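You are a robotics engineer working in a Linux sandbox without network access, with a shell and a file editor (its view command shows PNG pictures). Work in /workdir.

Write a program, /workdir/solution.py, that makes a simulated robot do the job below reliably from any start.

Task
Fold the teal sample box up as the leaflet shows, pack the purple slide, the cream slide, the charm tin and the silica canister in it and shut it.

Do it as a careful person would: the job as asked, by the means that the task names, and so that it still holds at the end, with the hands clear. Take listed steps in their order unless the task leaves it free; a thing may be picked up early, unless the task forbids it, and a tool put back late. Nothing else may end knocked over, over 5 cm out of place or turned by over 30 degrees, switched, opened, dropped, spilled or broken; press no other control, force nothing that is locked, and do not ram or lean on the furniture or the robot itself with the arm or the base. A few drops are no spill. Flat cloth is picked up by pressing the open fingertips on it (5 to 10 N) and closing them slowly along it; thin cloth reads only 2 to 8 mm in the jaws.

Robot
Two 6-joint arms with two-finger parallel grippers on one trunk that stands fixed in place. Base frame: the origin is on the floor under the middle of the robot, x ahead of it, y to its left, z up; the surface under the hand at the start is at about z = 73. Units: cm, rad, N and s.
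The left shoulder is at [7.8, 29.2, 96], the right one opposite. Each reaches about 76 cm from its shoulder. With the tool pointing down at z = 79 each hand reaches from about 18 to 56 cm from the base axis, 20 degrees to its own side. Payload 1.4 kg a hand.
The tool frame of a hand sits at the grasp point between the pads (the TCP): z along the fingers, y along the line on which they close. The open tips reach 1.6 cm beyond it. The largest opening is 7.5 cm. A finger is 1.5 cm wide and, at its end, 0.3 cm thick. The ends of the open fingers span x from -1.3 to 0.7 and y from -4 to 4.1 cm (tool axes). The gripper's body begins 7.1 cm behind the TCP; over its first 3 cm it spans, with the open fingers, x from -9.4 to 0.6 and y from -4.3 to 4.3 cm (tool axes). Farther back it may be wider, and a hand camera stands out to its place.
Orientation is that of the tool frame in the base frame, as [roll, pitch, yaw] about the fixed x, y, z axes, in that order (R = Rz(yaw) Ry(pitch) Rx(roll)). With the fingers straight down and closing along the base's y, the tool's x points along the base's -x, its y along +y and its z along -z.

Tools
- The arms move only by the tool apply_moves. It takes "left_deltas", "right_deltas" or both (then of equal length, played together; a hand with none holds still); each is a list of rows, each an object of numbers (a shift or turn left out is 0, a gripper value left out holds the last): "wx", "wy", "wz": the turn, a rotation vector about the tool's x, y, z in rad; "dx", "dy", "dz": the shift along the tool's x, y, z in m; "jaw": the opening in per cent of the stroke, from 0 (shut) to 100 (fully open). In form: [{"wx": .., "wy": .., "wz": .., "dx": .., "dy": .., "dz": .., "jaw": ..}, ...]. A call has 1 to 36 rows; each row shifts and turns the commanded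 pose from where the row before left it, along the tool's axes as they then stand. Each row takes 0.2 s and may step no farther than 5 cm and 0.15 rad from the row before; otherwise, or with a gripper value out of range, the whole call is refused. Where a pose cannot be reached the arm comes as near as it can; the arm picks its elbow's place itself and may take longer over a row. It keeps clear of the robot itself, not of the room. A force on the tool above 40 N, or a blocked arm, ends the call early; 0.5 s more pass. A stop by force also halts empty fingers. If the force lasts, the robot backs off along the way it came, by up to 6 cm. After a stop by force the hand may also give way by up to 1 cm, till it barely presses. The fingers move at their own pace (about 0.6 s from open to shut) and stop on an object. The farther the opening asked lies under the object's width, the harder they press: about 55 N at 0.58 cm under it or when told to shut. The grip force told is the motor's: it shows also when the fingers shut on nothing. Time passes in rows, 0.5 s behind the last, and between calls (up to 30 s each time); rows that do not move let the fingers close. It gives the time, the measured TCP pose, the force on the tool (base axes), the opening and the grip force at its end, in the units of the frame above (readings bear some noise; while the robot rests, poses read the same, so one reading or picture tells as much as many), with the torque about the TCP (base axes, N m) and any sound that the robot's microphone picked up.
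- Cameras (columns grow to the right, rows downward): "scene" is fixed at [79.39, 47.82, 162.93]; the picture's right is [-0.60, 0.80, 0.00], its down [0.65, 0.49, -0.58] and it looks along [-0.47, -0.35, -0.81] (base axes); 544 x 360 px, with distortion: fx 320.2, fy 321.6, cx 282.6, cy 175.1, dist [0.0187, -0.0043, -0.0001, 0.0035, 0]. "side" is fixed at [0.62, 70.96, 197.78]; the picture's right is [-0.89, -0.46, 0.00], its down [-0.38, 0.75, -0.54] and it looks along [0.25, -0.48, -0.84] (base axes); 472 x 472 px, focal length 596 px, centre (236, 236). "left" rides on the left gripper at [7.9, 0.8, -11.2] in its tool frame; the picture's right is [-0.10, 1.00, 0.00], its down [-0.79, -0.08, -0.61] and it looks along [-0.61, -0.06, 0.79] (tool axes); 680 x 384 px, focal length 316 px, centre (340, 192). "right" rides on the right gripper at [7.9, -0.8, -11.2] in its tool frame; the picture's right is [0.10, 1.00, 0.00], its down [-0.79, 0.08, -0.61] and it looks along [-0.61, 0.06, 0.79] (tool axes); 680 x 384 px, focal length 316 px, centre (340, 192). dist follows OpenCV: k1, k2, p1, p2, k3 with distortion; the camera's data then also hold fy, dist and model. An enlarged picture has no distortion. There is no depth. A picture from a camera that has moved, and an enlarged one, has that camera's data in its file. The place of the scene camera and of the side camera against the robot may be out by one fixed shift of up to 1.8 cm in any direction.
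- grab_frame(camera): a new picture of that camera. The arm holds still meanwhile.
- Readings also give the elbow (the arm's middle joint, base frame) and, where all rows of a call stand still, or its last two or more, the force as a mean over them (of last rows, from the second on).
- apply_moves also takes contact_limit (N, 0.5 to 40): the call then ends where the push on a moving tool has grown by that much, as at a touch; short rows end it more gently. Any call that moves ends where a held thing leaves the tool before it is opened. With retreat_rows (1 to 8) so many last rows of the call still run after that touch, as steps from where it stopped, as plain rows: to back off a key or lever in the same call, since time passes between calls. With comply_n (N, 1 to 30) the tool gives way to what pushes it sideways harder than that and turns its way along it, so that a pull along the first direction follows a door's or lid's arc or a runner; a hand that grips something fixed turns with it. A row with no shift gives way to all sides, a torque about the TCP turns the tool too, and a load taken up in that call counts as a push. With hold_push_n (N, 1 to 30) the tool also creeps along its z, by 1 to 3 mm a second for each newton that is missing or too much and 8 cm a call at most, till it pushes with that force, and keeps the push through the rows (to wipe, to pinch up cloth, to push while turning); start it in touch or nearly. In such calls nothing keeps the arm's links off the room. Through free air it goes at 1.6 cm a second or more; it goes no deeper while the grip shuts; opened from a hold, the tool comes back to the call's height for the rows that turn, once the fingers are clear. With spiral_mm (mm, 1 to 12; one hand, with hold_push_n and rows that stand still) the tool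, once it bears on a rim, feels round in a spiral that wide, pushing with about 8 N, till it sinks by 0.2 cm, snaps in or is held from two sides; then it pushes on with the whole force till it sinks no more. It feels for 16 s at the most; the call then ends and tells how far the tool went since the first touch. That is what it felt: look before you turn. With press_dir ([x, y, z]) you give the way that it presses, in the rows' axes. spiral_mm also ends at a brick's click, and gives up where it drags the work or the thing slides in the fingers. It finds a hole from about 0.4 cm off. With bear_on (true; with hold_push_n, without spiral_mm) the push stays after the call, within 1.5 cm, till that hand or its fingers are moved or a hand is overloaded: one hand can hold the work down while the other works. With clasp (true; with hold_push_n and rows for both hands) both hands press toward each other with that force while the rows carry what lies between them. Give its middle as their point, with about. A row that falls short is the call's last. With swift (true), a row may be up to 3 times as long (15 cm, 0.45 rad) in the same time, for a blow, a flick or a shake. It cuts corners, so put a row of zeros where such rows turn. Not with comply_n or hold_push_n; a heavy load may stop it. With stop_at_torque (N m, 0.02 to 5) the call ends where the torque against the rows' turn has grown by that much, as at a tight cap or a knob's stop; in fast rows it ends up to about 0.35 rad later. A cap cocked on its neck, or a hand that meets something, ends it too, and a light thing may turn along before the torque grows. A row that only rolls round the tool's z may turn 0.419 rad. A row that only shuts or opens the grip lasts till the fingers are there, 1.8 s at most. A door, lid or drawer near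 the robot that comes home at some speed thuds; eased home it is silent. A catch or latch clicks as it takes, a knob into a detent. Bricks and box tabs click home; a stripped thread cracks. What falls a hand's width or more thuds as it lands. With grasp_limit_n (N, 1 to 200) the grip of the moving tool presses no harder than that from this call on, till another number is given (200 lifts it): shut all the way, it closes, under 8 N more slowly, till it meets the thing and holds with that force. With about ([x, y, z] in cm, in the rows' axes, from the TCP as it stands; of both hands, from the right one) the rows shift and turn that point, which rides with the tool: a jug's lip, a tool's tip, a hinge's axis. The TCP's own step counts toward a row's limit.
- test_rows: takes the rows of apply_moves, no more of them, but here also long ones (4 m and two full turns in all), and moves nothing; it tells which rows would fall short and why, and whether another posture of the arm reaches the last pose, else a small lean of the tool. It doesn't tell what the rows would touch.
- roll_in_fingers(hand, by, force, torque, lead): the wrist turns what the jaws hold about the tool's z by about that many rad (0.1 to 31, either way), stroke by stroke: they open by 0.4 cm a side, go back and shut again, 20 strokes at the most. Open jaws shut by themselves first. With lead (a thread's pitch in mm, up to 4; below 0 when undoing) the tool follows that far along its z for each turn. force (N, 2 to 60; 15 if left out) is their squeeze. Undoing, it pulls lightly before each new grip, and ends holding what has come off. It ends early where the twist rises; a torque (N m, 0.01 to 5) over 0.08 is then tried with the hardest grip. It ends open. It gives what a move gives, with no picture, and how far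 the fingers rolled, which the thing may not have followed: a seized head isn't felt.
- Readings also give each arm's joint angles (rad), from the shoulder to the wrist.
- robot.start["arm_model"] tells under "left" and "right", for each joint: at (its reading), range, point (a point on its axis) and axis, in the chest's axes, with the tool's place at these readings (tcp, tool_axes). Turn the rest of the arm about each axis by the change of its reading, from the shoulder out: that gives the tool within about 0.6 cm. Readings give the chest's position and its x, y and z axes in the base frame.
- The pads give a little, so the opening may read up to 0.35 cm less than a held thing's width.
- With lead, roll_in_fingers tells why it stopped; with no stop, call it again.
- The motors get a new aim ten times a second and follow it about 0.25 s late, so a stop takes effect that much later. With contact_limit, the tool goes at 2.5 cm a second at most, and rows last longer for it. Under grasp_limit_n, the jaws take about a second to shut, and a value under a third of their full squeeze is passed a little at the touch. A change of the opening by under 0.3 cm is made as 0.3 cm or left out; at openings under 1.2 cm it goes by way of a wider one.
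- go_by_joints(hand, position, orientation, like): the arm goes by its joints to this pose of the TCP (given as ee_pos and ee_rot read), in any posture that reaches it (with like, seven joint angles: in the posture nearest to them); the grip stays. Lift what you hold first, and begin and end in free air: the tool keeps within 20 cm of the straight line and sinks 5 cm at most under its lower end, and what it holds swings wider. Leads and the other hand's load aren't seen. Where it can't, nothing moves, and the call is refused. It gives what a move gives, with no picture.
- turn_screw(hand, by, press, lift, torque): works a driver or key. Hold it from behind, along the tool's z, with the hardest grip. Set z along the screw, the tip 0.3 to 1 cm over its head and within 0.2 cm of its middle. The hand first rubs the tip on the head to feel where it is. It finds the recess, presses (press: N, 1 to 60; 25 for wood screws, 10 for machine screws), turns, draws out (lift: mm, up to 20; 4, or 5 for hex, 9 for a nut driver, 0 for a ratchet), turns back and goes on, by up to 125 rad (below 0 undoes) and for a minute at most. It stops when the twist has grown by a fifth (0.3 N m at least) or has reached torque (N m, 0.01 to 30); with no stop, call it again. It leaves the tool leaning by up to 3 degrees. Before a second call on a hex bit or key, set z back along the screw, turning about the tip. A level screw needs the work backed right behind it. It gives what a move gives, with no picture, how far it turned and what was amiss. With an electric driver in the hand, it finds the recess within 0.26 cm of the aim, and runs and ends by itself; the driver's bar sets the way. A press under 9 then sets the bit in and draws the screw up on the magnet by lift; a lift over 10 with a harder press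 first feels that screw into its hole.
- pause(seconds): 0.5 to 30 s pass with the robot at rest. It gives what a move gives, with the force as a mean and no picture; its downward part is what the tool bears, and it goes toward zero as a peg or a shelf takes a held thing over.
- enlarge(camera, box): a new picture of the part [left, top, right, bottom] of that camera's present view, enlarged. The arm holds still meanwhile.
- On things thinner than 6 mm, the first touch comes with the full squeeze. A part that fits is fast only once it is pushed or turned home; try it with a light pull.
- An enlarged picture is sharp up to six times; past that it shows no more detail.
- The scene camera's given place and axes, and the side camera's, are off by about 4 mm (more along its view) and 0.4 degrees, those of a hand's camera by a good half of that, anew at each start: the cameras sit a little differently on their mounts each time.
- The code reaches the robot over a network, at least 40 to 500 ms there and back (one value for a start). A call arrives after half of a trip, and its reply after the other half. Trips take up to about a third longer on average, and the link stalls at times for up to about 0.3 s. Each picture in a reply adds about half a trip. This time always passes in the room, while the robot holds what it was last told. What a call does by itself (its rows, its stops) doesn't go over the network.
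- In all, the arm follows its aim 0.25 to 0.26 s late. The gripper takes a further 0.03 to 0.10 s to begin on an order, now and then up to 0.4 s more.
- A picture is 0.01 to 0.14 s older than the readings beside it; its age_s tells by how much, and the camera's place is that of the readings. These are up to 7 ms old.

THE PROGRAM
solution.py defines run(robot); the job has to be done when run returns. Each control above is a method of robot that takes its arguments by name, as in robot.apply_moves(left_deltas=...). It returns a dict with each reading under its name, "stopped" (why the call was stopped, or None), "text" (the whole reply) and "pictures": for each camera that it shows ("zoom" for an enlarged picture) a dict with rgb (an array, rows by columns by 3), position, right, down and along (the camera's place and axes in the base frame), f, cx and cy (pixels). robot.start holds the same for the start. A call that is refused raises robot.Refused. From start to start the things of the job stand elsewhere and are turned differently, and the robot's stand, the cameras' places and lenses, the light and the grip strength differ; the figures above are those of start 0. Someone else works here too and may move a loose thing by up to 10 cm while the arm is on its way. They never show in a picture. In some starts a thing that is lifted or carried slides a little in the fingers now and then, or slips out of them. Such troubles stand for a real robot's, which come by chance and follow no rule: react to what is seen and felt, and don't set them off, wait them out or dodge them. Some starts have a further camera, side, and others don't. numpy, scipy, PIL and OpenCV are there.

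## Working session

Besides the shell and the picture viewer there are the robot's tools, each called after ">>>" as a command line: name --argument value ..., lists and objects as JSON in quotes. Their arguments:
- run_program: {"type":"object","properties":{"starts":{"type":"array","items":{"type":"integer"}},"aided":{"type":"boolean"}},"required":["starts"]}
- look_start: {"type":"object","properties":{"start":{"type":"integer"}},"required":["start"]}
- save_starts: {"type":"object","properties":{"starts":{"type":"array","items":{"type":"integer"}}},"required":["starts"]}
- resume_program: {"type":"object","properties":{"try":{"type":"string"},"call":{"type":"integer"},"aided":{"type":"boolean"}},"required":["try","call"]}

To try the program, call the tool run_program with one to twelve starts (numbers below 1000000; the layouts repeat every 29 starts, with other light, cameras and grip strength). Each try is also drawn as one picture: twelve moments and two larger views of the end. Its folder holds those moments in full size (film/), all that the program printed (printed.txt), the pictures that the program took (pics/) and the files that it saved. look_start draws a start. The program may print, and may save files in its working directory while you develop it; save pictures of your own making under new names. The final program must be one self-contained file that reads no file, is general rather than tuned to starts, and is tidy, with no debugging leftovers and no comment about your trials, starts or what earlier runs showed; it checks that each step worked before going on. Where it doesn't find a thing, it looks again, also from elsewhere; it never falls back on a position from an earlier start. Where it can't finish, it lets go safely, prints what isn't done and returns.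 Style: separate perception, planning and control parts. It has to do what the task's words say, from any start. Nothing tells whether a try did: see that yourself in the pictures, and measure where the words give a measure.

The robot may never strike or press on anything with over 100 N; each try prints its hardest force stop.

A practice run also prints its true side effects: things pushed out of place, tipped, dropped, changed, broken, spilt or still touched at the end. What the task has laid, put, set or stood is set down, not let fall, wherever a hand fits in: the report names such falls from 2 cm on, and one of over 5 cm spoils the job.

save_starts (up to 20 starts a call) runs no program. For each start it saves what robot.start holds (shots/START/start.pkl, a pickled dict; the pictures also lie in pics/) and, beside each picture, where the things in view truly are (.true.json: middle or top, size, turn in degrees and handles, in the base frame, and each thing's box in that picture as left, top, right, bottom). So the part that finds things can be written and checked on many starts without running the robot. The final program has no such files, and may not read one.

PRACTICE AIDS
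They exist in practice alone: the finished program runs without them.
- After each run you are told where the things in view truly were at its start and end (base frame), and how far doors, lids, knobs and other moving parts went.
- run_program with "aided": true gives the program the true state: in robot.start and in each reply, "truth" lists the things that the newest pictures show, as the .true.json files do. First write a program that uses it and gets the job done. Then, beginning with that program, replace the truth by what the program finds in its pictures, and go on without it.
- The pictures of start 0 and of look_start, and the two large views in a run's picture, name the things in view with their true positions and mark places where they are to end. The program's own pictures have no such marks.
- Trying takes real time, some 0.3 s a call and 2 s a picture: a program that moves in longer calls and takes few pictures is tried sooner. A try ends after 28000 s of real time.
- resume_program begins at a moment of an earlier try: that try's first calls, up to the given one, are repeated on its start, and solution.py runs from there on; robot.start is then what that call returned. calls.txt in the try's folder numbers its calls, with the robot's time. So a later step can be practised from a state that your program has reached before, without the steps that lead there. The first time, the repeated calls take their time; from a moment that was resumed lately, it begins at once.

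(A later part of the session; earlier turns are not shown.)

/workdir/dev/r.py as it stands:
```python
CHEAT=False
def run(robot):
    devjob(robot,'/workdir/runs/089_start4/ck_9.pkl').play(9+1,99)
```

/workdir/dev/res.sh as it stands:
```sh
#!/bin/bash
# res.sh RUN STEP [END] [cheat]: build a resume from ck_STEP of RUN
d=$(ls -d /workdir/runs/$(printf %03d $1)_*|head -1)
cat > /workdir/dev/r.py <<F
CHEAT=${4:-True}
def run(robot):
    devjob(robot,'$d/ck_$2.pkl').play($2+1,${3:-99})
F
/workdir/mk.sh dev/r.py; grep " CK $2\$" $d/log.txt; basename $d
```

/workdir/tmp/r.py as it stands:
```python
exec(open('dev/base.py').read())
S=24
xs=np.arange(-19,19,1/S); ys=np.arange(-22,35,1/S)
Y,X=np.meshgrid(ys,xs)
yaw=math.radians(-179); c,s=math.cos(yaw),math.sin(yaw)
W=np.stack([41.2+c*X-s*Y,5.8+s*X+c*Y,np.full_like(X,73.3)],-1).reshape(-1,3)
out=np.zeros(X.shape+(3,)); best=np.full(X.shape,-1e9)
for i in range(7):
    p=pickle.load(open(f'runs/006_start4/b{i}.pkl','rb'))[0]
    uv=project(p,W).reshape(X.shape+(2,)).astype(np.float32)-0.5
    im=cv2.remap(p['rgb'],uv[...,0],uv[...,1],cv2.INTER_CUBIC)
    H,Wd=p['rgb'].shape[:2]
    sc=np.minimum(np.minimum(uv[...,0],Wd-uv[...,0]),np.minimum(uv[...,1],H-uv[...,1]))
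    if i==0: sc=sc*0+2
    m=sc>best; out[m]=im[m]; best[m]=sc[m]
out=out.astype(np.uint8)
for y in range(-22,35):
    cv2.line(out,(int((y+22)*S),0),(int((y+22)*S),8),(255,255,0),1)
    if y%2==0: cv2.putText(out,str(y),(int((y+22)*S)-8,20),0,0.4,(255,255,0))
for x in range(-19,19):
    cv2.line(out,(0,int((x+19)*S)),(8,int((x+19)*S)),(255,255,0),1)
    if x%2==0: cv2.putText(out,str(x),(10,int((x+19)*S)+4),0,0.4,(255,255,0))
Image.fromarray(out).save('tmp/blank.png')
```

```bash
cd /workdir && cat src/a_geometry.py
```

```text
"""Folds the teal sample box, packs the four samples into it and shuts it.

Parts: geometry (frames, the box, the arms), perception, planning, control and the task itself.
Lengths are in cm, forces in N; angles are in degrees except for joint angles and rotation vectors.
"""
import contextlib
import copy
import itertools
import math
import re
from dataclasses import dataclass, replace
from functools import cached_property, partial

import cv2
import numpy as np
from scipy.spatial import cKDTree
from scipy.spatial.transform import Rotation

HANDS = ("left", "right")
TABLE = 73.0
EX, EY, EZ = np.eye(3)


class Unfinished(Exception):
    """A step could not be brought to its end."""


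def other(hand):
    return HANDS[1 - HANDS.index(hand)]


# ======================================================================================================
# Geometry: frames
# ======================================================================================================

def unit(v):
    v = np.asarray(v, float)
    return v / np.linalg.norm(v, axis=-1, keepdims=True)


def sin(degrees):
    return np.sin(np.radians(degrees))


def cos(degrees):
    return np.cos(np.radians(degrees))


def wrapped(degrees):
    return (degrees + 180) % 360 - 180


def turned(vector):
    """Rotation matrix of a rotation vector."""
    return cv2.Rodrigues(np.array(vector, float))[0]


def turn_vector(R):
    return Rotation.from_matrix(R).as_rotvec()


def rotation(axis, degrees):
    return turned(unit(axis) * math.radians(degrees))


def pose(position=(0, 0, 0), R=np.eye(3)):
    T = np.eye(4)
    T[:3, :3], T[:3, 3] = R, position
    return T


def inverse(T):
    return pose(-T[:3, :3].T @ T[:3, 3], T[:3, :3].T)


def moved(T, points):
    return np.asarray(points, float) @ T[:3, :3].T + T[:3, 3]


def swung(point, axis, degrees):
    """The motion that turns things about a line."""
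    R = rotation(axis, degrees)
    return pose(point - R @ point, R)


def shifted(T, by):
    return pose(T[:3, 3] + by, T[:3, :3])


def between(A, B, share):
    turn = turn_vector(A[:3, :3].T @ B[:3, :3])
    return pose(A[:3, 3] + (B[:3, 3] - A[:3, 3]) * share, A[:3, :3] @ turned(turn * share))


def gap(A, B):
    """Distance and angle (rad) between two poses."""
    return np.linalg.norm(B[:3, 3] - A[:3, 3]), np.linalg.norm(turn_vector(A[:3, :3].T @ B[:3, :3]))


def flat_pose(x, y, yaw):
    return pose((x, y, TABLE), rotation(EZ, yaw))


def heading(v):
    return math.degrees(math.atan2(v[1], v[0]))


def place_of(T):
    """The x, y and yaw of a level pose."""
    return np.array([*T[:2, 3], heading(T[:, 0])])


def toward(degrees):
    return np.array([cos(degrees), sin(degrees), 0.0])


def tool_axes(z, x):
    """Orientation with the fingers along z and the camera's side as near to x as can be."""
    z = unit(z)
    x = unit(x - z * (z @ x))
    return np.stack([x, np.cross(z, x), z], 1)


def tool_pose(point, R, at):
    """Pose of the tool whose own point `at` lies on `point`."""
    return pose(point - R @ at, R)


# ======================================================================================================
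# Geometry: the box. Its frame lies under the middle of the base, x along the front wall, y to the lid.
# ======================================================================================================

CARD = 0.25
RIM = 6.15
HALF_LENGTH, HALF_WIDTH = 10.65, 7.65


@dataclass
class Panel:
    """A panel of the flat blank; it folds up about `axis` through `hinge`, which lie on its parent."""
    parent: str
    hinge: tuple
    axis: tuple
    outline: np.ndarray


def blank_panels():
    def symmetric(*half):
        return np.array([*half, *((-x, y) for x, y in reversed(half))])

    def mirrored(points, sx, sy=1):
        return (np.array(points) * (sx, sy))[::sx * sy]

    panels = {
        "base": Panel("", (0, 0), (0, 0), symmetric((10.65, -7.65), (10.65, 7.65))),
        "front": Panel("base", (0, -7.65), (-1, 0), symmetric((10.75, -13.575), (10.75, -8.2), (10.65, -7.65))),
        "top": Panel("front", (0, -13.575), (-1, 0), symmetric((10.38, -14.225), (10.38, -13.575))),
        "inner": Panel("top", (0, -14.225), (-1, 0), symmetric(
            (4.15, -19.83), (4.35, -20.1), (7.35, -20.1), (7.55, -19.83), (10.08, -19.83), (10.38, -14.225))),
        "back": Panel("base", (0, 7.65), (1, 0), symmetric((10.65, 7.65), (10.65, 13.575))),
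        "lid": Panel("back", (0, 13.575), (1, 0), symmetric((10.21, 13.575), (10.21, 27.87))),
        "flap": Panel("lid", (0, 27.87), (1, 0), symmetric((9.7, 27.87), (8.45, 32.87))),
    }
    side = [(10.65, -7.33), (16.56, -7.33), (16.56, 7.33), (10.65, 7.33)]
    ear = [(10.93, 7.33), (16.38, 7.33), (16.38, 11.3), (15.38, 13.27), (10.93, 13.27)]
    wing = [(10.21, 14.25), (11.2, 14.45), (12.2, 15.1), (13.2, 16.25), (14.2, 17.8), (15.22, 19.8),
            (15.22, 25.2), (10.21, 27.2)]
    for s, sign in ((1, "+"), (-1, "-")):
        panels["side" + sign] = Panel("base", (10.65 * s, 0), (0, -s), mirrored(side, s))
        panels["front ear" + sign] = Panel("side" + sign, (13.65 * s, -7.33), (-1, 0), mirrored(ear, s, -1))
        panels["back ear" + sign] = Panel("side" + sign, (13.65 * s, 7.33), (1, 0), mirrored(ear, s))
        panels["wing" + sign] = Panel("lid", (10.21 * s, 22.0), (0, -s), mirrored(wing, s))
    return panels


PANELS = blank_panels()
CREASES = [name for name in PANELS if name != "base"]


def creases_under(name):
    """The creases that move a panel, its own first."""
    return [] if name == "base" else [name] + creases_under(PANELS[name].parent)


def edge_samples(outline, step):
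    """Points along a polygon, and the direction of the edge at each."""
    points, directions = [], []
    for a, b in zip(outline, np.roll(outline, -1, 0)):
        count = int(np.linalg.norm(b - a) / step)
        points += [a + (b - a) * (i + 0.5) / count for i in range(count)]
        directions += [unit(b - a)] * count
    return np.array(points), np.array(directions)


def surface_samples(outline):
    low, high = outline.min(0), outline.max(0)
    grid = itertools.product(np.arange(low[0] + 1, high[0], 1.8), np.arange(low[1] + 1, high[1], 1.8))
    contour = outline.astype(np.float32)
    inside = [p for p in grid if cv2.pointPolygonTest(contour, p, False) > 0]
    return np.vstack([outline, edge_samples(outline, 0.8)[0], np.reshape(inside, (-1, 2))])


def lifted(points, z):
    return np.c_[points, np.full(len(points), z)]


SURFACES = {name: lifted(surface_samples(panel.outline), CARD / 2) for name, panel in PANELS.items()}


class Box:
    """The box at one moment: where it lies and how far each crease is folded."""

    def __init__(self, place, angles=None):
        self.place = place
        self.angles = {name: 0.0 for name in CREASES} | (angles or {})
        self.frames = {"base": place}
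        for name in CREASES:
            panel = PANELS[name]
            fold = swung(np.array([*panel.hinge, CARD / 2]), (*panel.axis, 0), self.angles[name])
            self.frames[name] = self.frames[panel.parent] @ fold

    def folded(self, angles):
        return Box(self.place, self.angles | angles)

    def at(self, place):
        """The same shape at another place (x, y, yaw)."""
        box = copy.copy(self)
        box.place = flat_pose(*place)
        box.frames = {name: box.place @ inverse(self.place) @ frame for name, frame in self.frames.items()}
        return box

    def point(self, x, y, z=0.0, on="base"):
        return moved(self.frames[on], (x, y, z))

    def direction(self, v, on="base"):
        return self.frames[on][:3, :3] @ v

    def crease(self, name):
        """A point on a crease and its axis."""
        panel = PANELS[name]
        return self.point(*panel.hinge, CARD / 2, panel.parent), self.direction((*panel.axis, 0), panel.parent)

    def fold_axes(self, name):
        """A point on a crease, its axis, the way the unfolded panel points, and the parent's inner normal."""
        point, axis = self.crease(name)
        up = self.direction(EZ, PANELS[name].parent)
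        return point, axis, np.cross(up, axis), up

    def cloud(self, without=()):
        return np.vstack([moved(self.frames[name], SURFACES[name]) for name in PANELS if name not in without])


# ======================================================================================================
# Geometry: the samples, each made of convex parts. A slide's toe points along its y.
# ======================================================================================================

def sole(*stations):
    """A piece of a slide's sole, from its (y, left edge, right edge) at some stations."""
    return np.array([(x, y, z) for y, *edges in stations for x in edges for z in (0.2, 1.5)])


def disc(radius, z):
    return np.array([(radius * cos(angle), radius * sin(angle), z) for angle in range(0, 360, 20)])


SLIDE = [sole((-6.7, -0.4, 0.4), (-6.3, -1.35, 1.3), (-5.5, -1.8, 1.8), (-4.2, -1.95, 1.9), (-2, -1.85, 1.95)),
         sole((-2, -1.85, 1.95), (0, -2.0, 2.15), (2, -2.35, 2.55)),
         sole((2, -2.35, 2.55), (4.2, -2.3, 2.5), (5.5, -1.9, 2.0), (6.3, -1.3, 1.2), (6.7, -0.2, 0.2)),
         np.array([(half * cos(angle), y, 1.5 + rise * sin(angle))
                   for y, half, rise in ((-1.15, 2.2, 2.8), (3.7, 2.5, 1.1)) for angle in range(0, 181, 30)])]
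TIN, CANISTER = ([np.vstack([disc(radius, 0), disc(radius, height)])] for radius, height in ((1.75, 2.2), (1.2, 3.0)))


@dataclass
class Sample:
    name: str
    parts: list
    radius: float  # round its spine
    slot: tuple  # its place in the box: toward the robot, and toward the lid
    place: np.ndarray = None  # x, y, yaw

    @property
    def is_slide(self):
        return self.parts is SLIDE

    def at(self, place):
        return replace(self, place=np.array(place, float))

    def spine(self):
        return moved(flat_pose(*self.place), np.outer(np.linspace(-4.3, 4.3, 5) * self.is_slide, EY))

    def room(self, points):
        """Its least distance from points, seen from above."""
        return np.linalg.norm(self.spine()[:, None, :2] - points[:, :2], axis=-1).min(initial=99) - self.radius

    def distance(self, sample):
        return np.linalg.norm(self.place[:2] - sample.place[:2])

    def cloud(self):
        points = np.vstack(self.parts)
        return moved(flat_pose(*self.place), np.vstack([points, points * (0.5, 0.8, 1)]))


SAMPLES = [Sample("purple slide", SLIDE, 2.4, (-2.3, -2.1)), Sample("cream slide", SLIDE, 2.4, (-2.3, 4.0)),
           Sample("charm tin", TIN, 1.75, (7.3, -2.0)), Sample("silica canister", CANISTER, 1.2, (7.5, 3.0))]


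# ======================================================================================================
# Geometry: the arms
# ======================================================================================================

FINGER_TIP = 1.6
FULL_OPENING = 7.5
MOTOR_GIVE = 1 / np.array([80, 80, 80, 10, 10, 10])  # rad per N m, seen in the readings
LINK_GIVE = np.radians([0, 0.05, 0.1, 0.6, 0.6, 0.3])  # rad per N m, hidden from the readings


def about(axis, angles):
    """Rotation matrices about the x, y or z axis (0, 1, 2) for an array of angles (rad)."""
    R = np.zeros(np.shape(angles) + (3, 3))
    i, j = (axis + 1) % 3, (axis + 2) % 3
    R[..., axis, axis] = 1
    R[..., i, i] = R[..., j, j] = np.cos(angles)
    R[..., j, i] = np.sin(angles)
    R[..., i, j] = -np.sin(angles)
    return R


class Kinematics:
    """An arm in closed form: a swivel, three pitch joints in one plane, a wrist yaw and a roll.

    Joint values count from the stretched, level arm. All methods take arrays of joints or poses too.
    """

    def __init__(self, start, hand):
        model = start["arm_model"][hand]
        used = [i for i, (low, high) in enumerate(model["range"]) if high > low]
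        chest = pose(start["chest position"], np.array(start["chest axes"]).T)
        points = moved(chest, np.array(model["point"])[used])
        axes = unit(np.array(model["axis"])[used] @ chest[:3, :3].T)
        tool = chest @ pose(model["tcp"], Rotation.from_matrix(np.array(model["tool_axes"]).T).as_matrix())

        wrist = points[5] + axes[5] * ((points[4] - points[5]) @ axes[5])
        self.foot = points[0] * (1, 1, 0)
        swivel = math.radians(heading(wrist - self.foot))
        plane = (np.array([*points[1:4], wrist]) - self.foot) @ about(2, swivel)
        self.shoulder = plane[0] * (1, 0, 1)
        links = np.diff(plane, axis=0)
        self.lengths = np.hypot(links[:, 0], links[:, 2])
        pitches = np.arctan2(-links[:, 2], links[:, 0])
        R = about(2, swivel) @ about(1, pitches[2])
        fingers = tool[:3, 2] @ R
        yaw = math.atan2(fingers[1], fingers[0])
        self.flange = inverse(pose(wrist, R @ about(2, yaw))) @ tool

        joints = np.array([swivel, *np.diff(pitches, prepend=0), yaw, 0])
        signs = np.sign((self.chain(joints)[2] * axes).sum(1))
        travel = np.array(model["range"])[used] - np.array(model["at"])[used, None]
        self.low, self.high = np.sort(joints[:, None] + signs[:, None] * travel, axis=1).T

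    def chain(self, q):
        """The tool's pose, a point on each joint's axis, and the axes."""
        swivel = about(2, q[..., 0])
        points = [self.foot + 0 * swivel[..., 0], self.foot + swivel @ self.shoulder]
        for length, pitch in zip(self.lengths, np.moveaxis(np.cumsum(q[..., 1:4], -1), -1, 0)):
            link = swivel @ about(1, pitch)
            points.append(points[-1] + length * link[..., 0])
        T = np.zeros(q.shape[:-1] + (4, 4))
        T[..., :3, :3] = link @ about(2, q[..., 4]) @ about(0, q[..., 5])
        T[..., :3, 3], T[..., 3, 3] = points[-1], 1
        axes = [swivel[..., 2], *[swivel[..., 1]] * 3, link[..., 2], T[..., :3, 0]]
        return T @ self.flange, np.stack(points + points[-1:], -2), np.stack(axes, -2)

    def tool(self, q):
        return self.chain(q)[0]

    def solve(self, T):
        """Joints for a pose, and the margin (rad) to the nearest limit: below zero it is out of reach."""
        T = T @ inverse(self.flange)
        wrist = T[..., :3, 3] - self.foot
        swivel = np.arctan2(wrist[..., 1], wrist[..., 0])
        R = about(2, -swivel) @ T[..., :3, :3]
        pitch = np.arctan2(-R[..., 2, 0], R[..., 0, 0])
        yaw = np.arcsin(np.clip(R[..., 1, 0], -1, 1))
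        rest = about(2, -yaw) @ about(1, -pitch) @ R
        roll = np.arctan2(rest[..., 2, 1], rest[..., 1, 1])
        upper, fore, hand = self.lengths
        out = np.hypot(wrist[..., 0], wrist[..., 1]) - self.shoulder[0] - hand * np.cos(pitch)
        up = wrist[..., 2] - self.shoulder[2] + hand * np.sin(pitch)
        span = np.hypot(out, up)
        elbow = np.arccos(np.clip((span ** 2 - upper ** 2 - fore ** 2) / (2 * upper * fore), -1, 1))
        shoulder = np.arctan2(-up, out) - np.arctan2(fore * np.sin(elbow), upper + fore * np.cos(elbow))
        q = np.stack([swivel, shoulder, elbow, pitch - shoulder - elbow, yaw, roll], -1)
        middle = (self.low + self.high) / 2
        q = (q - middle + np.pi) % (2 * np.pi) - np.pi + middle
        margin = np.minimum(q - self.low, self.high - q).min(-1)
        return q, np.minimum(margin, (upper + fore - 0.5 - span) / 8)

    def jacobian(self, q, point):
        """Motion of a point that rides on the tool (3 rows) and turn of the tool (3 rows), per joint."""
        _, points, axes = self.chain(q)
        return np.vstack([np.cross(axes, point - points).T, axes.T])

    def torques(self, q, at, force):
        """Joint torques (N m) of a force at a point given in the tool's frame."""
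        T, points, axes = self.chain(q)
        point = (T[..., :3, :3] @ np.asarray(at, float)[..., None])[..., 0] + T[..., :3, 3]
        moments = np.cross(point[..., None, :] - points, np.asarray(force, float)[..., None, :])
        return (moments * axes).sum(-1) / 100

    def sag(self, q):
        """How far the gripper's weight bends the links."""
        return LINK_GIVE * self.torques(q, (-4.4, 0, -10), -9 * EZ)
```

```bash
cd /workdir && cat src/d_control.py src/e_worker.py
```

```text
# ======================================================================================================
# Control
# ======================================================================================================

MOST_ROWS = 36


def row_between(A, B):
    step = inverse(A) @ B
    values = (*step[:3, 3] / 100, *turn_vector(step[:3, :3]))
    return dict(zip(("dx", "dy", "dz", "wx", "wy", "wz"), map(float, values)))


def legs(starts, goals, pace):
    """For each hand the poses from its start to its goal, in as many even steps as the slowest needs."""
    gaps = [gap(starts[hand], goals[hand]) for hand in goals]
    count = max(math.ceil(max(distance / pace, angle / min(0.145, 0.04 * pace), 1)) for distance, angle in gaps)
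    return [{hand: between(starts[hand], goals[hand], (i + 1) / count) for hand in goals} for i in range(count)]


class Stopped(Exception):
    """A move ended early."""


class Arms:
    """Turns aims into rows, and keeps track of what is commanded and what is read."""

    def __init__(self, robot, belief):
        self.robot, self.belief = robot, belief
        self.grips = dict.fromkeys(HANDS, FULL_GRIP)
        self.carrying = dict.fromkeys(HANDS, False)
        self.clicks = 0
        self.take(robot.start)
        self.commands = dict(self.poses)
        self.told_openings = dict(self.openings)

    def take(self, reading):
        self.reading = reading
        self.clicks += str(reading.get("heard")).count("click")
        self.poses = {hand: read_pose(reading, hand) for hand in HANDS}
        self.joints = {hand: self.belief.arms[hand].solve(self.poses[hand])[0] for hand in HANDS}
        self.openings = {hand: reading[hand + "_gripper_width"] for hand in HANDS}

    def tool(self, hand):
        """Where the tool truly is."""
        return self.belief.arms[hand].tool(self.belief.actual(hand, self.joints[hand]))

    def view(self, camera):
        picture = self.robot.grab_frame(camera=camera)["pictures"][camera]
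        return View(camera, picture, self.joints, self.openings)

    def trailing(self, hand, aim):
        """How far the tool trails an aim along its push, and how far one more newton would bring it."""
        arm, way = self.belief.arms[hand], unit(aim.push)
        joints = self.belief.actual(hand, self.joints[hand])
        levers = arm.torques(joints, aim.at, way)
        tool = arm.tool(joints - LINK_GIVE * arm.torques(joints, aim.at, aim.push))
        return (moved(aim.pose, aim.at) - moved(tool, aim.at)) @ way, 100 * levers ** 2 @ (MOTOR_GIVE + LINK_GIVE)

    def follow(self, hand, aims):
        """Takes the aims in turn; at those that are felt, the push is fitted to what the card needs."""
        extra, batch = 0.0, []
        for aim in aims:
            if not (aim.feel and np.any(aim.push)):
                batch.append(aim)
            else:
                planned = np.linalg.norm(aim.push)
                aim = replace(aim, push=max(planned + extra, 0.1) * unit(aim.push))
                self.pass_through({hand: batch + [aim]})
                lag, give = self.trailing(hand, aim)
                extra, batch = np.clip(extra + 0.7 * lag / give, -0.8 * planned, 8), []
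        if batch:
            self.pass_through({hand: batch})

    def pass_through(self, aims):
        """Takes the hands through equally long lists of aims, in step; the first hand's set pace and grip."""
        goals = {hand: self.belief.arms[hand].tool(commanded_joints(self.belief, hand, aims[hand])[0]) for hand in aims}
        for grip, leading in itertools.groupby(enumerate(next(iter(aims.values()))), lambda item: item[1].grip):
            path, last = [], self.commands
            for i, aim in leading:
                goal, openings = {hand: goals[hand][i] for hand in aims}, {hand: aims[hand][i].opening for hand in aims}
                path += [(poses, openings) for poses in legs(last, goal, aim.pace) + [goal] * aim.wait]
                last = goal
            self.play(path, grip)

    def play(self, path, grip):
        """Plays a path of (poses, openings). Card that slides out of the fingers does not end it.

        A stop makes both arms go slack, so a hand that holds the box down has to lean on it anew.
        """
        while path:
            wanted = dict(self.commands)
            why = self.send(path[:MOST_ROWS], grip)
            if not why:
                path = path[MOST_ROWS:]
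                continue
            row = re.search(r"row (\d+)", why)
            if "left the tool" not in why or not row or any(self.carrying[hand] for hand in path[0][0]):
                raise Stopped(why)
            path = path[min(int(row.group(1)), len(path) - 1):]
            for goals in ({hand: wanted[hand] for hand in HANDS if hand not in path[0][0]}, path[0][0]):
                if goals:
                    self.send([(poses, self.told_openings | path[0][1]) for poses in legs(self.commands, goals, 3)], None)

    def send(self, path, grip):
        """One call of the robot; returns why it ended early, if it did."""
        arguments = {}
        for hand in path[0][0]:
            rows = arguments[hand + "_deltas"] = []
            for poses, openings in path:
                rows.append(row_between(self.commands[hand], poses[hand]))
                if len(rows) == 1 or openings[hand] != self.told_openings[hand]:
                    rows[-1]["jaw"] = float(np.clip(100 * openings[hand] / FULL_OPENING, 0, 100))
                self.commands[hand], self.told_openings[hand] = poses[hand], openings[hand]
            if grip not in (None, self.grips[hand]):
                arguments["grasp_limit_n"] = self.grips[hand] = grip
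        self.take(self.robot.apply_moves(**arguments))
        why = self.reading["stopped"] or ("out of reach" if "out of reach" in self.reading["text"] else None)
        if why:
            self.commands = dict(self.poses)
        return why

    def travel(self, hand, poses, aim):
        """Takes a hand through free air to an aim."""
        aims = [Aim(T, aim.opening, pace=4, grip=aim.grip) for T in poses]
        self.follow(hand, aims[:-1] + [replace(aim, pace=2.5, wait=2)])
        distance, angle = gap(self.commands[hand], self.poses[hand])
        if distance > 0.6 or angle > 0.025:
            self.commands[hand] = self.poses[hand]
            self.follow(hand, [replace(aim, wait=2)])

    def set_fingers(self, hand, opening):
        if abs(opening - self.told_openings[hand]) > 0.5:
            self.play([({hand: self.commands[hand]}, {hand: opening})] * 4, FULL_GRIP)

    def allows(self, paths):
        """Asks the robot whether the hands can take these poses, one after the other, with the fingers as they are."""
        total = sum(len(path) for path in paths.values())
        rows, done = {}, 0
        for hand, path in paths.items():
            poses = [self.commands[hand], *path]
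            moves = [row_between(a, b) for a, b in zip(poses, poses[1:])]
            rows[hand + "_deltas"] = [{"dx": 0.0}] * done + moves + [{"dx": 0.0}] * (total - done - len(moves))
            done += len(moves)
        reply = self.robot.test_rows(**rows)
        return not any("fall short" in key for key in reply)


# ======================================================================================================
# Control: strokes made with an eye on the box and the samples
# ======================================================================================================

SIDES = dict(zip(HANDS, (1, -1)))
PARKED = {hand: pose((30, 36 * s, 98), tool_axes(-EZ, -EX)) for hand, s in SIDES.items()}
OVERLOOKS = [((30, 14, 102), (0.15, 0, -1), (-1, 0, 0)), ((44, 16, 104), (0.45, -0.35, -1), (0.3, 1, 0)),
             ((36, 8, 90), (0.2, -0.3, -1), (-1, -0.6, 0)), ((46, 26, 104), (0.5, 0.2, -1), (-0.2, -1, 0)),
             ((50, 34, 98), (0.4, 0, -1), (-1, 0, 0)), ((30, 36, 98), (0, 0, -1), (-1, 0, 0))]
PATCHES = lifted(list(itertools.product((68, 52, 36), (-10, -30, -50, 10, 30, 50))), TABLE)


class Unreachable(Unfinished):
    """No stroke of the kind can be made."""


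class Worker:
    def __init__(self, robot):
        self.belief = Belief(robot.start)
        self.arms = Arms(robot, self.belief)
        self.view = self.table = None
        self.samples = {}
        self.other_shapes = []

    @property
    def box(self):
        return self.belief.box

    @property
    def obstacles(self):
        fixed = self.table.obstacles if self.table else np.zeros((0, 3))
        return np.vstack([fixed, *(thing.cloud() for thing in (*self.samples.values(), *self.other_shapes))])

    # Free air

    def route(self, hand, start, goal):
        idle = Aim(self.arms.tool(other(hand)), self.arms.openings[other(hand)])
        things = np.vstack([self.box.cloud(), self.obstacles, hand_points(idle)])
        return route(self.belief.arms[hand], start, goal, things, 7 if self.arms.carrying[hand] else 3)

    def go(self, hand, aim):
        self.arms.travel(hand, self.route(hand, self.arms.tool(hand), aim.pose), aim)

    def park(self, *hands):
        for hand in hands:
            if gap(self.arms.tool(hand), PARKED[hand])[0] > 3:
                self.go(hand, Aim(PARKED[hand], FULL_OPENING))

    def withdraw(self):
        """Lets go of any card and takes both hands away, the higher one first."""
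        for hand in sorted(HANDS, key=lambda hand: -self.arms.tool(hand)[2, 3]):
            tool, opening = self.arms.tool(hand), min(self.arms.openings[hand] + 1.2, FULL_OPENING)
            for aim in (Aim(tool, opening, wait=3), Aim(self.route(hand, tool, PARKED[hand])[0], opening)):
                with contextlib.suppress(Stopped):
                    self.arms.follow(hand, [aim])
            with contextlib.suppress(Stopped):
                self.park(hand)

    # Choosing strokes

    def path(self, strokes, most, back=True):
        """The poses of one hand's strokes, with the ways to them and back, thinned out."""
        hand = strokes[0].hand
        last, aims = self.arms.tool(hand), []
        for stroke in strokes:
            aims += [Aim(T, 0) for T in self.route(hand, last, stroke.aims[0].pose)[:-1]] + stroke.aims
            last = aims[-1].pose
        aims += [Aim(T, 0) for T in self.route(hand, last, PARKED[hand]) if back]
        poses = self.belief.arms[hand].tool(commanded_joints(self.belief, hand, aims)[0])
        return list(poses[np.unique(np.linspace(0, len(poses) - 1, most).round().astype(int))])

    def first_allowed(self, plans):
        """The first plan, a row of strokes for one hand, that the robot can follow with the other hand parked."""
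        for strokes in plans[:12]:
            self.park(other(strokes[0].hand))
            if self.arms.allows({strokes[0].hand: self.path(strokes, 34)}):
                return strokes
        raise Unreachable("a hand cannot get there")

    def choose(self, strokes):
        return self.first_allowed([[stroke] for stroke in ranked(self.belief, strokes, self.obstacles, 12)])[0]

    def choose_held(self, strokes, holding):
        self.park(*HANDS)
        for stroke, hold in itertools.islice(best_pairs(self.belief, strokes, holding, self.obstacles), 25):
            self.arms.set_fingers(stroke.hand, stroke.widest)
            if self.arms.allows({hold.hand: self.path([hold], 8, False), stroke.hand: self.path([stroke], 28)}):
                return stroke, hold
        raise Unreachable("the two hands cannot get there together")

    # Making strokes

    def begin(self, stroke):
        """Takes a hand to its stroke, looks once more, and returns the aims moved to where the box is."""
        planned = stroke.aims[0].box.place
        self.go(stroke.hand, stroke.aims[0])
        self.look(stroke.hand)
        distance, angle = gap(planned, self.box.place)
        if distance > 3.5 or angle > 0.2:
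            raise Stopped("the box has moved")
        return displaced(stroke, self.box.place @ inverse(planned)).aims

    def make(self, strokes):
        stroke = self.choose(strokes)
        self.arms.follow(stroke.hand, self.begin(stroke))

    def make_held(self, strokes, spots, press=20):
        """Makes a stroke while the other hand pins the box down at one of the spots."""
        spots = [spot for spot in spots if self.table.inset(self.box.point(*spot)) > 2.5]
        stroke, hold = self.choose_held(strokes, lambda hand: holding_strokes(self.box, hand, spots, press))
        pinning = self.begin(hold)
        self.arms.follow(hold.hand, pinning)
        self.arms.follow(stroke.hand, self.begin(stroke))
        self.park(stroke.hand)
        self.arms.follow(hold.hand, pinning[-2::-1])

    # Looking

    def look(self, hand, anywhere=False):
        self.view = self.arms.view(hand)
        return self.belief.update(self.view, anywhere)

    def look_at(self, points, distances, liking, earlier):
        """Looks at some points from a side that is not among the earlier ones, and adds it to these."""
        def merits(lines):
            return liking(lines) - sum(2 * np.exp(8 * (lines @ line - 1)) for line in earlier)

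        stroke = self.choose(viewing_strokes(self.belief, self.box, points, self.box.cloud()[::25], distances, merits))
        self.go(stroke.hand, stroke.aims[0])
        fit = self.look(stroke.hand)
        earlier.append(unit(self.view.pose[:3, 3] - points.mean(0)))
        return fit

    def inspect(self, before, expected, *watched):
        """Finds out where the box lies and how far the creases are folded that a move should have bent.

        It looks from one side after another till the watched creases are made out, as expected or as before.
        """
        expected, watched, earlier = dict(expected), list(watched), []
        self.other_shapes = [self.box.folded({name: before[name] + share * (expected[name] - before[name]) for name in expected})
                             for share in (0, 0.33, 0.67, 1)]
        for guess, doubt in ((expected, 0), (expected, 0.3), (before, 0.3), (before, 0.3)) * 2:
            self.belief.loosen("place", (1, 1, 3))
            for name in expected:
                self.belief.expect({name: guess[name]}, 5 + doubt * abs(expected[name] - before[name]))
            box, name = self.box, watched[0] if watched else "base"
            points, normal = moved(box.frames[name], SURFACES[name][::3]), box.direction(EZ, name) * bool(watched)
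            fit = self.look_at(points, (22, 28), lambda lines: lines[:, 2] / 2 - 6 * (abs(lines @ normal) - 0.42) ** 2, earlier)
            for name in [name for name in watched if fit and fit.shows(name)]:
                watched.remove(name)
                del expected[name]
            if fit and not watched:
                self.other_shapes = []
                return
        raise Unfinished("the box cannot be made out")

    def survey(self):
        """Finds the blank, learns the arms' errors from it, maps the table and finds the samples."""
        views, found = [], False
        for hand in HANDS * 2:
            if found and len(views) >= 2 * len(OVERLOOKS):
                break
            self.park(other(hand))
            for place, fingers, camera in np.array(OVERLOOKS) * (1, SIDES[hand], 1):
                self.go(hand, Aim(pose(place, tool_axes(fingers, camera)), FULL_OPENING))
                found = bool(self.look(hand, not found)) or found
                views.append(self.view)
        if not found:
            raise Unfinished("the box is not to be seen")
        for view in views:
            self.belief.locate(view)
        self.table = Table(views, self.box.cloud())
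        for sample in SAMPLES:
            self.samples[sample.name] = self.sighted(views, sample) or self.search(sample, views)
        self.table = Table(views, np.vstack([thing.cloud() for thing in (self.box, *self.samples.values())]))

    def sighted(self, views, sample):
        others = [known for name, known in self.samples.items() if name != sample.name]
        return best_sighting(views, self.box, sample, lambda seen: (
            self.table.inset(seen.spine()).min() > -5 and all(known.room(seen.spine()) > 0 for known in others)))

    def search(self, sample, views):
        """Looks for a sample where it was last, then further and further from there; adds the views taken."""
        patches, earlier = PATCHES[self.table.inset(PATCHES) > -5], []
        if sample.place is not None:
            last = sample.spine().mean(0)
            patches = [last] * 3 + sorted(patches, key=lambda patch: np.linalg.norm(patch - last))
        for i, patch in enumerate(patches):
            close = sample.place is not None and i < 2
            with contextlib.suppress(Unreachable):
                self.look_at(patch + BALL * (sample.radius + 4 * sample.is_slide if close else 9) * (1, 1, 0.3),
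                             (20, 25) if close else (27, 32), lambda lines: 4 * lines[:, 2], earlier if close else [])
                views.append(self.view)
                if seen := self.sighted([self.view], sample):
                    return seen
        raise Unfinished(f"the {sample.name} is not to be seen")

    def find(self, name):
        self.samples[name] = self.search(self.samples[name], [])
        return self.samples[name]

    # Moving things

    def drag(self, goal):
        """Slides the box to a place with a fingertip of each hand."""
        box, rows = self.box, (-17 if self.box.angles["front"] < 20 else -2, 22)
        ends = []
        for hand, y in zip(HANDS, rows if box.direction(EY)[1] < 0 else rows[::-1]):
            spots = [(x, y) for x in (0, 4, -4, 7, -7)
                     if min(self.table.inset(shape.point(x, y)) for shape in (box, box.at(goal))) > 2]
            ends.append(ranked(self.belief, dragging_strokes(box, hand, spots, goal), self.obstacles, 12))
        self.park(*HANDS)
        for pair in sorted(itertools.product(*ends), key=lambda pair: -pair[0].merit - pair[1].merit
                           - comfort(arm_room(self.belief, *pair), 7))[:12]:
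            if self.arms.allows({stroke.hand: self.path([stroke], 18, False) for stroke in pair}):
                return self.arms.pass_through({stroke.hand: self.begin(stroke) for stroke in pair})
        raise Unreachable("the box cannot be slid")

    def holds_something(self, hand):
        return 1.5 < self.arms.openings[hand] < FULL_OPENING - 0.8

    def carry(self, sample, places, into_box):
        """Takes a sample to one of the places, if it can; where it then is remains to be seen."""
        del self.samples[sample.name]
        try:
            grasp, setting = self.first_allowed(best_carriages(self.belief, self.box, sample, places, self.obstacles))
            self.go(grasp.hand, grasp.aims[0])
            self.look(grasp.hand)
            if unit(self.view.pose[:3, 3] - sample.spine().mean(0))[2] > 0.6:
                seen = self.sighted([self.view], sample)
                if not seen or np.linalg.norm(seen.spine() - sample.spine(), axis=1).max() > 2.5:
                    return
                grasp = displaced(grasp, flat_pose(*seen.place) @ inverse(flat_pose(*sample.place)))
            if self.take_up(grasp) and self.set_down(setting, into_box, grasp):
                sample = sample.at(place_of(setting.aims[2].pose @ inverse(grasp.aims[2].pose) @ flat_pose(*sample.place)))
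        finally:
            self.arms.carrying = dict.fromkeys(HANDS, False)
            self.samples[sample.name] = sample

    def take_up(self, grasp):
        self.arms.follow(grasp.hand, grasp.aims[:4])
        self.arms.carrying[grasp.hand] = self.holds_something(grasp.hand)
        if not self.arms.carrying[grasp.hand]:
            self.arms.follow(grasp.hand, grasp.aims[2::-1])
            return False
        with contextlib.suppress(Stopped):
            self.arms.follow(grasp.hand, grasp.aims[4:])
        return self.holds_something(grasp.hand)

    def set_down(self, setting, into_box, grasp):
        """Returns whether the sample got there. If its way is barred twice, it goes back to where it was taken."""
        hand = setting.hand
        for stroke in (setting, setting, replace(grasp, aims=grasp.aims[::-1])):
            with contextlib.suppress(Stopped):
                if into_box and stroke is setting:
                    aims = self.begin(stroke)
                else:
                    aims = stroke.aims
                    self.go(hand, aims[0])
                if self.holds_something(hand):
                    self.arms.follow(hand, aims)
                    return stroke is setting
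            if not self.holds_something(hand) or self.arms.told_openings[hand] > 0:
                break
        raise Stopped("the sample has left the fingers")
```

```bash
cd /workdir && cat dev/dbg.py dev/cheat.py dev/full.py; dev/res.sh 89 9 99 False
```

```text
# ---------------------------------------------------------------- development only
import pickle, sys, time, os, traceback
np.set_printoptions(precision=2, suppress=True, linewidth=200)
TRUE_NAMES={'front':'front wall','top':'wall top','inner':'inner wall','back':'back wall','lid':'lid','flap':'lid flap','side+':'right side','side-':'left side','front ear+':'right front ear','front ear-':'left front ear','back ear+':'right back ear','back ear-':'left back ear','wing+':'right lid wing','wing-':'left lid wing'}
def short(n): return ''.join(w[0] for w in n[:-1].split())+n[-1] if n[-1] in '+-' else n
def f1(v): return '['+' '.join(f'{x:.1f}' for x in v)+']'
def f2(v): return '['+' '.join(f'{x:.2f}' for x in v)+']'
MUTE=set(); LOUD=False; CHEAT=False
class Spy:
    """wraps the robot: counts calls, keeps the truth, logs"""
    def __init__(s,robot,n=0):
        s.r=robot; s.start=robot.start; s.n=n; s.truth={}; s.fresh=set(); s.log=open('log.txt','w'); s.see(robot.start); s.Refused=robot.Refused; s.views=[]; s.mute=MUTE
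    def see(s,r):
        if r.get('truth'):
            t={t['name'].replace('teal sample box','').strip() or 'box':t for t in r['truth']}; s.truth.update(t); s.fresh=set(t)
    def __getattr__(s,name):
        def call(**kw):
            r=getattr(s.r,name)(**kw); s.n+=1; s.see(r)
            if name=='test_rows': s.log.write(f"{s.n} test {[ (k,v[:150]) for k,v in r.items() if 'short' in k]}\n")
            elif name!='grab_frame' and name!='enlarge':
                snd=[l for l in r['text'].split('\n') if 'sound' in l.lower() or 'heard' in l.lower() or 'click' in l.lower()]
                if 'out of reach' in r['text']: snd+=[re.sub(r'[\[\]]','',l)[:300] for l in r['text'].split('\n') if 'out of reach' in l]
                s.log.write(f"{s.n} {name} {[k for k in kw]} {r['stopped']} {snd} {s.line()}\n")
                if LOUD and (snd or r['stopped']): print('   call',s.n,r['stopped'],snd)
                if LOUD and 'out of reach' in r['text']: print('   call',s.n,[l[:400] for l in r['text'].split('\n') if 'out of reach' in l])
            s.log.flush(); return r
        return call
    def angles(s): return {k:s.truth[v]['now'] for k,v in TRUE_NAMES.items() if v in s.truth}
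    def place(s): b=s.truth['box']; return [b['centre'][0],b['centre'][1],b['yaw']]
    def line(s):
        if 'box' not in s.truth: return ''
        b=s.truth['box']
        return f1(s.place())+(f" t{b['tilt']}" if b['tilt'] else '')+' '+' '.join(f"{short(k)}={a:.0f}"+('' if TRUE_NAMES[k] in s.fresh else '?') for k,a in s.angles().items() if abs(a)>0.5 and k not in s.mute)
def cheat(belief,spy):
    belief.forget(belief.slots['place'],(.04,.04,.3),spy.place()); belief.expect(spy.angles(),0.5)
def drawn(view,box,k=1):
    im=cv2.resize(view.rgb,None,fx=k,fy=k,interpolation=cv2.INTER_CUBIC)
    for c in cv2.findContours(view.hidden,cv2.RETR_LIST,cv2.CHAIN_APPROX_SIMPLE)[0]: cv2.polylines(im,[c*k],True,(90,90,255),1)
    for n,p in PANELS.items():
        X=moved(box.frames[n],lifted(p.outline,CARD/2))
        for a,b in zip(X,np.roll(X,-1,0)):
            if view.local(a)[2]>2 and view.local(b)[2]>2:
                cv2.line(im,*[tuple(int(t) for t in np.round(((view.pixels(q)+.5)*k-.5)*8)) for q in(a,b)],(255,255,0),1,cv2.LINE_AA,3)
    return im
def save_png(name,im): cv2.imwrite(name,im[...,::-1])
def dump_state(spy,belief,arms,name,extra=None):
    st=dict(spy.start); st['pictures']={h:{k:v for k,v in st['pictures'][h].items() if k!='rgb'} for h in HANDS}
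    pickle.dump(dict(n=spy.n,start=st,mean=belief.mean,cov=belief.cov,last=belief.last_joints,cmd=arms.commands,told=arms.told_openings,grips=arms.grips,reading={k:v for k,v in arms.reading.items() if k!='pictures'},truth=spy.truth,extra=extra),open(f'ck_{name}.pkl','wb'))
    spy.log.write(f'{spy.n} CK {name}\n')
def load_state(robot,path):
    d=pickle.load(open(path,'rb')); spy=Spy(robot,d['n']); spy.start=d['start']; spy.truth=d['truth']|spy.truth
    belief=Belief(d['start']); belief.mean,belief.cov,belief.last_joints=d['mean'],d['cov'],d['last']
    arms=Arms(spy,belief); arms.take(d['reading']); arms.commands,arms.told_openings,arms.grips=d['cmd'],d['told'],d['grips']
    return spy,belief,arms,d['extra']
def desc(s,box=None):
    T=s.aims[min(2,len(s.aims)-1)].pose
    if box: T=inverse(box.place)@T
    return f"{s.hand} m={s.merit:.2f} p={f1(T[:3,3])} z={f2(T[:3,2])} x={f2(T[:3,0])}"
class DevJob(Job):
    def setup(s,robot,ck=None):
        if ck:
            s.spy,s.belief,s.arms,extra=load_state(robot,ck); s.view=s.table=None; s.samples={}; s.other_shapes=[]
            if extra:
                s.table=Table.__new__(Table); s.table.__dict__.update(extra['table'])
                s.samples={x.name:x.at(extra['samples'][x.name]) for x in SAMPLES if x.name in extra['samples']}
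                s.belief.cameras=extra['cameras']; s.arms.clicks=extra.get('clicks',0)
        else:
            s.spy=Spy(robot); Job.__init__(s,s.spy)
        s.tally=[]; return s
    def note(s,*a): s.spy.log.write(f"{s.spy.n} ## "+' '.join(map(str,a))+'\n'); s.spy.log.flush()
    def repeat(s,what,done,move,expected,*watched):
        n=[0]
        def counted():
            n[0]+=1; s.note('TRY',what,watched,n[0])
            try: move()
            except Stopped as e: s.note('STOPPED',e); s.tally.append('!'+str(e)[:60]); raise
        try: Job.repeat(s,what,done,counted,expected,*watched)
        finally:
            if n[0]: s.tally.append((short(watched[0]) if watched else what.split()[1])+(f"={s.box.angles[watched[0]]:.0f}" if watched else '')+(f'x{n[0]}' if n[0]>1 else ''))
    def begin(s,stroke): s.note('BEGIN',desc(stroke,stroke.aims[0].box)); return Job.begin(s,stroke)
    def carry(s,sample,places,into_box):
        s.note('CARRY',sample.name,f1(sample.place),into_box); s.tally.append(sample.name[:4]+('>box' if into_box else '>table'))
        try: Job.carry(s,sample,places,into_box)
        except Stopped as e: s.note('STOPPED',e); s.tally.append('!'+str(e)[:60]); raise
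        except Unreachable as e: s.tally.append('(no way)'); raise
    def take_up(s,g):
        s.note('GRASP',desc(g)); r=Job.take_up(s,g); s.note('HELD',r,s.arms.openings[g.hand]); return r
    def sighted(s,views,sample):
        r=Job.sighted(s,views,sample); t=s.spy.truth.get(sample.name)
        s.note('SIGHT',sample.name,r and f1(r.place),t and f1([*t['centre'],t['yaw'],t['tilt']])); return r
    def items(s):
        B=inverse(flat_pose(*s.spy.place())) if 'box' in s.spy.truth else np.eye(4)
        return ' '.join(f"{x.name[:4]}{f1(moved(B,s.spy.truth[x.name]['centre']))}"+(f"t{s.spy.truth[x.name]['tilt']}" if s.spy.truth[x.name]['tilt'] else '') for x in SAMPLES if x.name in s.spy.truth)
    def play(s,a=0,b=99):
        for i,(name,step) in list(enumerate(s.steps()))[a:b]:
            t=time.time(); s.note('STEP',name); s.tally=[]
            try: step()
            except (Unfinished,Stopped) as e:
                print('FAIL',name,s.spy.n,e,*s.tally,s.spy.line()); s.withdraw(); return False
            except Exception: print('CRASH',name,s.spy.n,traceback.format_exc()[-900:]); return False
            if s.tally or i==0: print(i,f'c{s.spy.n}',*s.tally,*([f1(place_of(s.table.frame))] if i==0 else []))
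            s.ck(i)
        s.park(*HANDS); print('END',s.spy.line(),s.items()); return True
    def look(s,hand,*a,**k):
        pre=copy.deepcopy((s.belief.mean,s.belief.cov,s.belief.last_joints)); fit=Job.look(s,hand,*a,**k); v=s.view
        e=s.belief['place']-s.spy.place() if 'box' in s.spy.truth else np.zeros(3); e[2]=wrapped(e[2])
        t=s.spy.angles(); bad=' '.join(f"{short(n)}{s.box.angles[n]:.0f}/{t[n]:.0f}" for n in t if TRUE_NAMES[n] in s.spy.fresh and abs(t[n]-s.box.angles[n])>3)
        s.spy.log.write(f"{s.spy.n} LOOK {hand} {fit.share() if fit else -1:.2f} n{fit.fitting.sum() if fit else 0} err{f1(e)} {bad}\n")
        cv2.imwrite(f'v{s.spy.n:03d}_{hand}.jpg',drawn(v,s.box)[...,::-1])
        pickle.dump((v.camera,v.told,v.focal,v.centre,v.rgb,v.joints,v.openings,s.spy.truth,s.spy.fresh,s.belief.mean,pre),open(f'v{s.spy.n:03d}_{hand}.vw','wb'))
        if CHEAT:
            wrong={n:t[n] for n in t if TRUE_NAMES[n] in s.spy.fresh and abs(t[n]-s.box.angles[n])>max(4,2*s.belief.spread(n))}
            if wrong: s.belief.expect(wrong,1); s.tally.append('~'+','.join(short(n) for n in wrong)+f'@{s.spy.n}')
        return fit
    def sync(s,tag=''):
        s.spy.grab_frame(camera='scene'); print(tag,s.spy.n,s.spy.line())
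    def ck(s,name): dump_state(s.spy,s.belief,s.arms,name,dict(table=s.table.__dict__,samples={k:v.place for k,v in s.samples.items()},cameras=s.belief.cameras,clicks=s.arms.clicks) if s.table else None)
    def say(s,tag,h):
        M=inverse(s.box.place)@s.arms.tool(h); w=s.arms.openings[h]; r=s.arms.reading
        print(tag,*[f1(moved(M,(-.45,sg*w/2,1.6))) for sg in(1,-1)],'w',w,'F',np.round(s.box.place[:3,:3].T@r.get(h+'_mean force',r[h+'_ft_force']),0),s.spy.line())
def devjob(robot,ck=None): return DevJob.__new__(DevJob).setup(robot,ck)
_take=Arms.take
def _logged_take(s,r):
    _take(s,r)
    if hasattr(s,'commands') and isinstance(s.robot,Spy):
        s.robot.log.write('      '+' | '.join(f"{h[0]} gap {gap(s.commands[h],s.poses[h])[0]:.1f} {np.degrees(gap(s.commands[h],s.poses[h])[1]):.0f}d F{f1(r.get(h+'_mean force',r[h+'_ft_force']))} w{s.openings[h]}" for h in HANDS)+'\n')
Arms.take=_logged_take
def stepwise(j,hand,aims,tag=''):
    for i,a in enumerate(aims):
        try: j.arms.follow(hand,[a])
        except Stopped as e: print('STOP',i,e); j.say(f'{tag}{i}',hand); return False
        j.say(f'{tag}{i} g{gap(j.arms.commands[hand],j.arms.poses[hand])[0]:.1f}',hand)
    return True
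_trail=Arms.trailing
def _logged_trail(s,hand,aim):
    r=_trail(s,hand,aim); s.robot.log.write(f'      feel push {np.linalg.norm(aim.push):.1f} lag {r[0]:.2f} give {r[1]:.2f}\n'); return r
Arms.trailing=_logged_trail
def steps(j,st,aims,names):
    orig=j.arms.pass_through; k=[0]
    def pt(d):
        (hand,batch),=d.items()
        for a in batch:
            orig({hand:[a]}); t=j.spy.angles(); M=inverse(j.box.place)@j.arms.tool(hand); w=j.arms.openings[hand]
            print(k[0],*[round(a.box.angles[n]) for n in names[:3]],'|',*[round(t[n]) for n in names],f1((moved(M,a.at)-moved(inverse(j.box.place)@a.pose,a.at))),f'w{w:.1f} G{j.arms.reading[hand+"_grasp_force"]:.0f} P{np.linalg.norm(a.push):.1f} g{gap(j.arms.commands[hand],j.arms.poses[hand])[0]:.1f}'); k[0]+=1
    j.arms.pass_through=pt
    try: j.arms.follow(st.hand,aims)
    finally: del j.arms.pass_through
def offjob(ck):
    class R: start={}; Refused=Exception
    os.makedirs('/workdir/tmp/mock',exist_ok=True); ck=os.path.abspath(ck); here=os.getcwd(); os.chdir('/workdir/tmp/mock'); j=devjob(R(),ck); os.chdir(here); return j
def why(j,strokes,n=6):
    out=[]
    for s in strokes:
        s.joints,m,strain=commanded_joints(j.belief,s.hand,s.aims)
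        ms=j.belief.arms[s.hand].solve(np.array([a.pose for a in s.aims]))[1]
        cs=[clearance(replace(s,aims=[a]),j.obstacles) for a in s.aims] if m>0 else [-9]
        out.append((min(m,.05)+min(min(cs),.5)/100,f"{desc(s,j.box)} margin {m:.2f}@{ms.argmin()} strain {strain:.2f} clear {min(cs):.1f}@{np.argmin(cs)}"))
    for _,l in sorted(out,reverse=True)[:n]: print(l)
CHEAT=True
def run(robot):
    devjob(robot).play()
def run(robot):
    devjob(robot).play()
649 CK 9
089_start4
```

>>> resume_program --try "089_start4" --call 649 --aided true

```text
start 4: the program ran to its end; ended at 1999 s after 162 calls; force stops 0; side effects: none; picture: runs/091_start4/film.png
truly, at the start (base frame, cm): teal sample box middle [41.2, 5.8, 73.1], turned -179.0 degrees; purple slide middle [29.1, 44.7, 75.2], turned -108.0 degrees; teal sample box inside top [41.2, 5.6, 73.3], turned -179.0 degrees; cream slide middle [52.5, 45.4, 75.2], turned 34.0 degrees; charm tin middle [26.9, -25.5, 74.1], turned 13.0 degrees; silica canister middle [43.0, -36.8, 74.5], turned 57.0 degrees; teal sample box inner wall middle [41.0, 22.9, 73.1], turned to -0.0 degrees (shut 90.0, open 0.0); teal sample box right front ear middle [27.5, 15.8, 73.1], turned to -0.0 degrees (shut 90.0, open 0.0); teal sample box wall top middle [41.0, 19.7, 73.1], turned to -0.0 degrees (shut 90.0, open 0.0); teal sample box front wall middle [41.1, 16.4, 73.1], turned to -0.0 degrees (shut 90.0, open 0.0); teal sample box right side middle [27.6, 5.6, 73.1], turned to 0.0 degrees (shut 90.0, open 0.0); teal sample box right back ear middle [27.8, -4.7, 73.1], turned to 0.0 degrees (shut 90.0, open 0.0); teal sample box right lid wing middle [29.1, -15.5, 73.1], turned to 0.0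 degrees (shut 90.0, open 0.0); teal sample box left front ear middle [54.7, 16.2, 73.1], turned to -0.0 degrees (shut 90.0, open 0.0); teal sample box back wall middle [41.4, -4.8, 73.1], turned to -0.0 degrees (shut 90.0, open 0.0); teal sample box lid middle [41.5, -14.9, 73.1], turned to -0.0 degrees (shut 90.0, open 0.0)
truly, at the end (base frame, cm): teal sample box middle [46.6, 10.5, 73.1], turned 174.0 degrees; purple slide middle [48.6, 12.4, 75.5], turned -96.0 degrees; teal sample box inside top [46.6, 10.3, 73.3], turned 174.0 degrees; cream slide middle [48.1, 6.7, 75.5], turned -91.0 degrees; charm tin middle [38.6, 12.2, 74.4], turned -34.0 degrees; silica canister middle [37.7, 7.5, 74.8], turned -37.0 degrees; teal sample box wall top middle [47.3, 17.8, 79.1], turned to 83.0 degrees (shut 90.0, open 0.0); teal sample box front wall middle [47.3, 18.2, 76.1], turned to 89.6 degrees (shut 90.0, open 0.0); teal sample box inner wall middle [47.3, 17.4, 76.2], turned to 96.2 degrees (shut 90.0, open 0.0); teal sample box right side middle [36.1, 11.5, 76.1], turned to 91.3 degrees (shut 90.0, open 0.0); teal sample box right lid wing middle [35.5, 2.2, 85.0], turned to 89.8 degrees (shut 90.0, open 0.0); teal sample box lid flap middle [45.7, 1.4, 92.6], turned to 70.2 degrees (shut 90.0, open 0.0); teal sample box right back ear middle [38.3, 4.1, 76.0], turned to 92.5 degrees (shut 90.0, open 0.0); teal sample box lid middle [45.5, -1.0, 84.7], turned to 43.4 degrees (shut 90.0, open 0.0); teal sample box left side middle [57.2, 9.5, 76.1], turned to 90.1 degrees (shut 90.0, open 0.0); teal sample box back wall middle [45.7, 0.9, 75.3], turned to 47.3 degrees (shut 90.0, open 0.0)
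truly, parts that move: teal sample box inner wall turns from 90 (shut) to 0 (open) degrees: -0 at the start, -0 to 96.8 on the way, 96.2 at the end; teal sample box right front ear turns from 90 (shut) to 0 (open) degrees: -0 at the start, -0 to 89.6 on the way, 89.6 at the end; teal sample box wall top turns from 90 (shut) to 0 (open) degrees: -0 at the start, -0 to 83.1 on the way, 83 at the end; teal sample box front wall turns from 90 (shut) to 0 (open) degrees: -0 at the start, -0 to 90.4 on the way, 89.6 at the end; teal sample box right side turns from 90 (shut) to 0 (open) degrees: 0 at the start, 0 to 91.3 on the way, 91.3 at the end; teal sample box right back ear turns from 90 (shut) to 0 (open) degrees: 0 at the start, 0 to 119.5 on the way, 92.5 at the end; teal sample box right lid wing turns from 90 (shut) to 0 (open) degrees: 0 at the start, 0 to 93.2 on the way, 89.8 at the end; teal sample box left front ear turns from 90 (shut) to 0 (open) degrees: -0 at the start, -0 to -0 on the way, -0 at the end
FAIL shutting the box 806 the flap is not tucked in lid=37x4 [46.6 10.5 174.0] front=90? top=83 inner=96? back=47 lid=43 flap=70 s+=91 s-=90 fe+=90? fe-=90? be+=92 be-=88 w+=90 w-=91
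```

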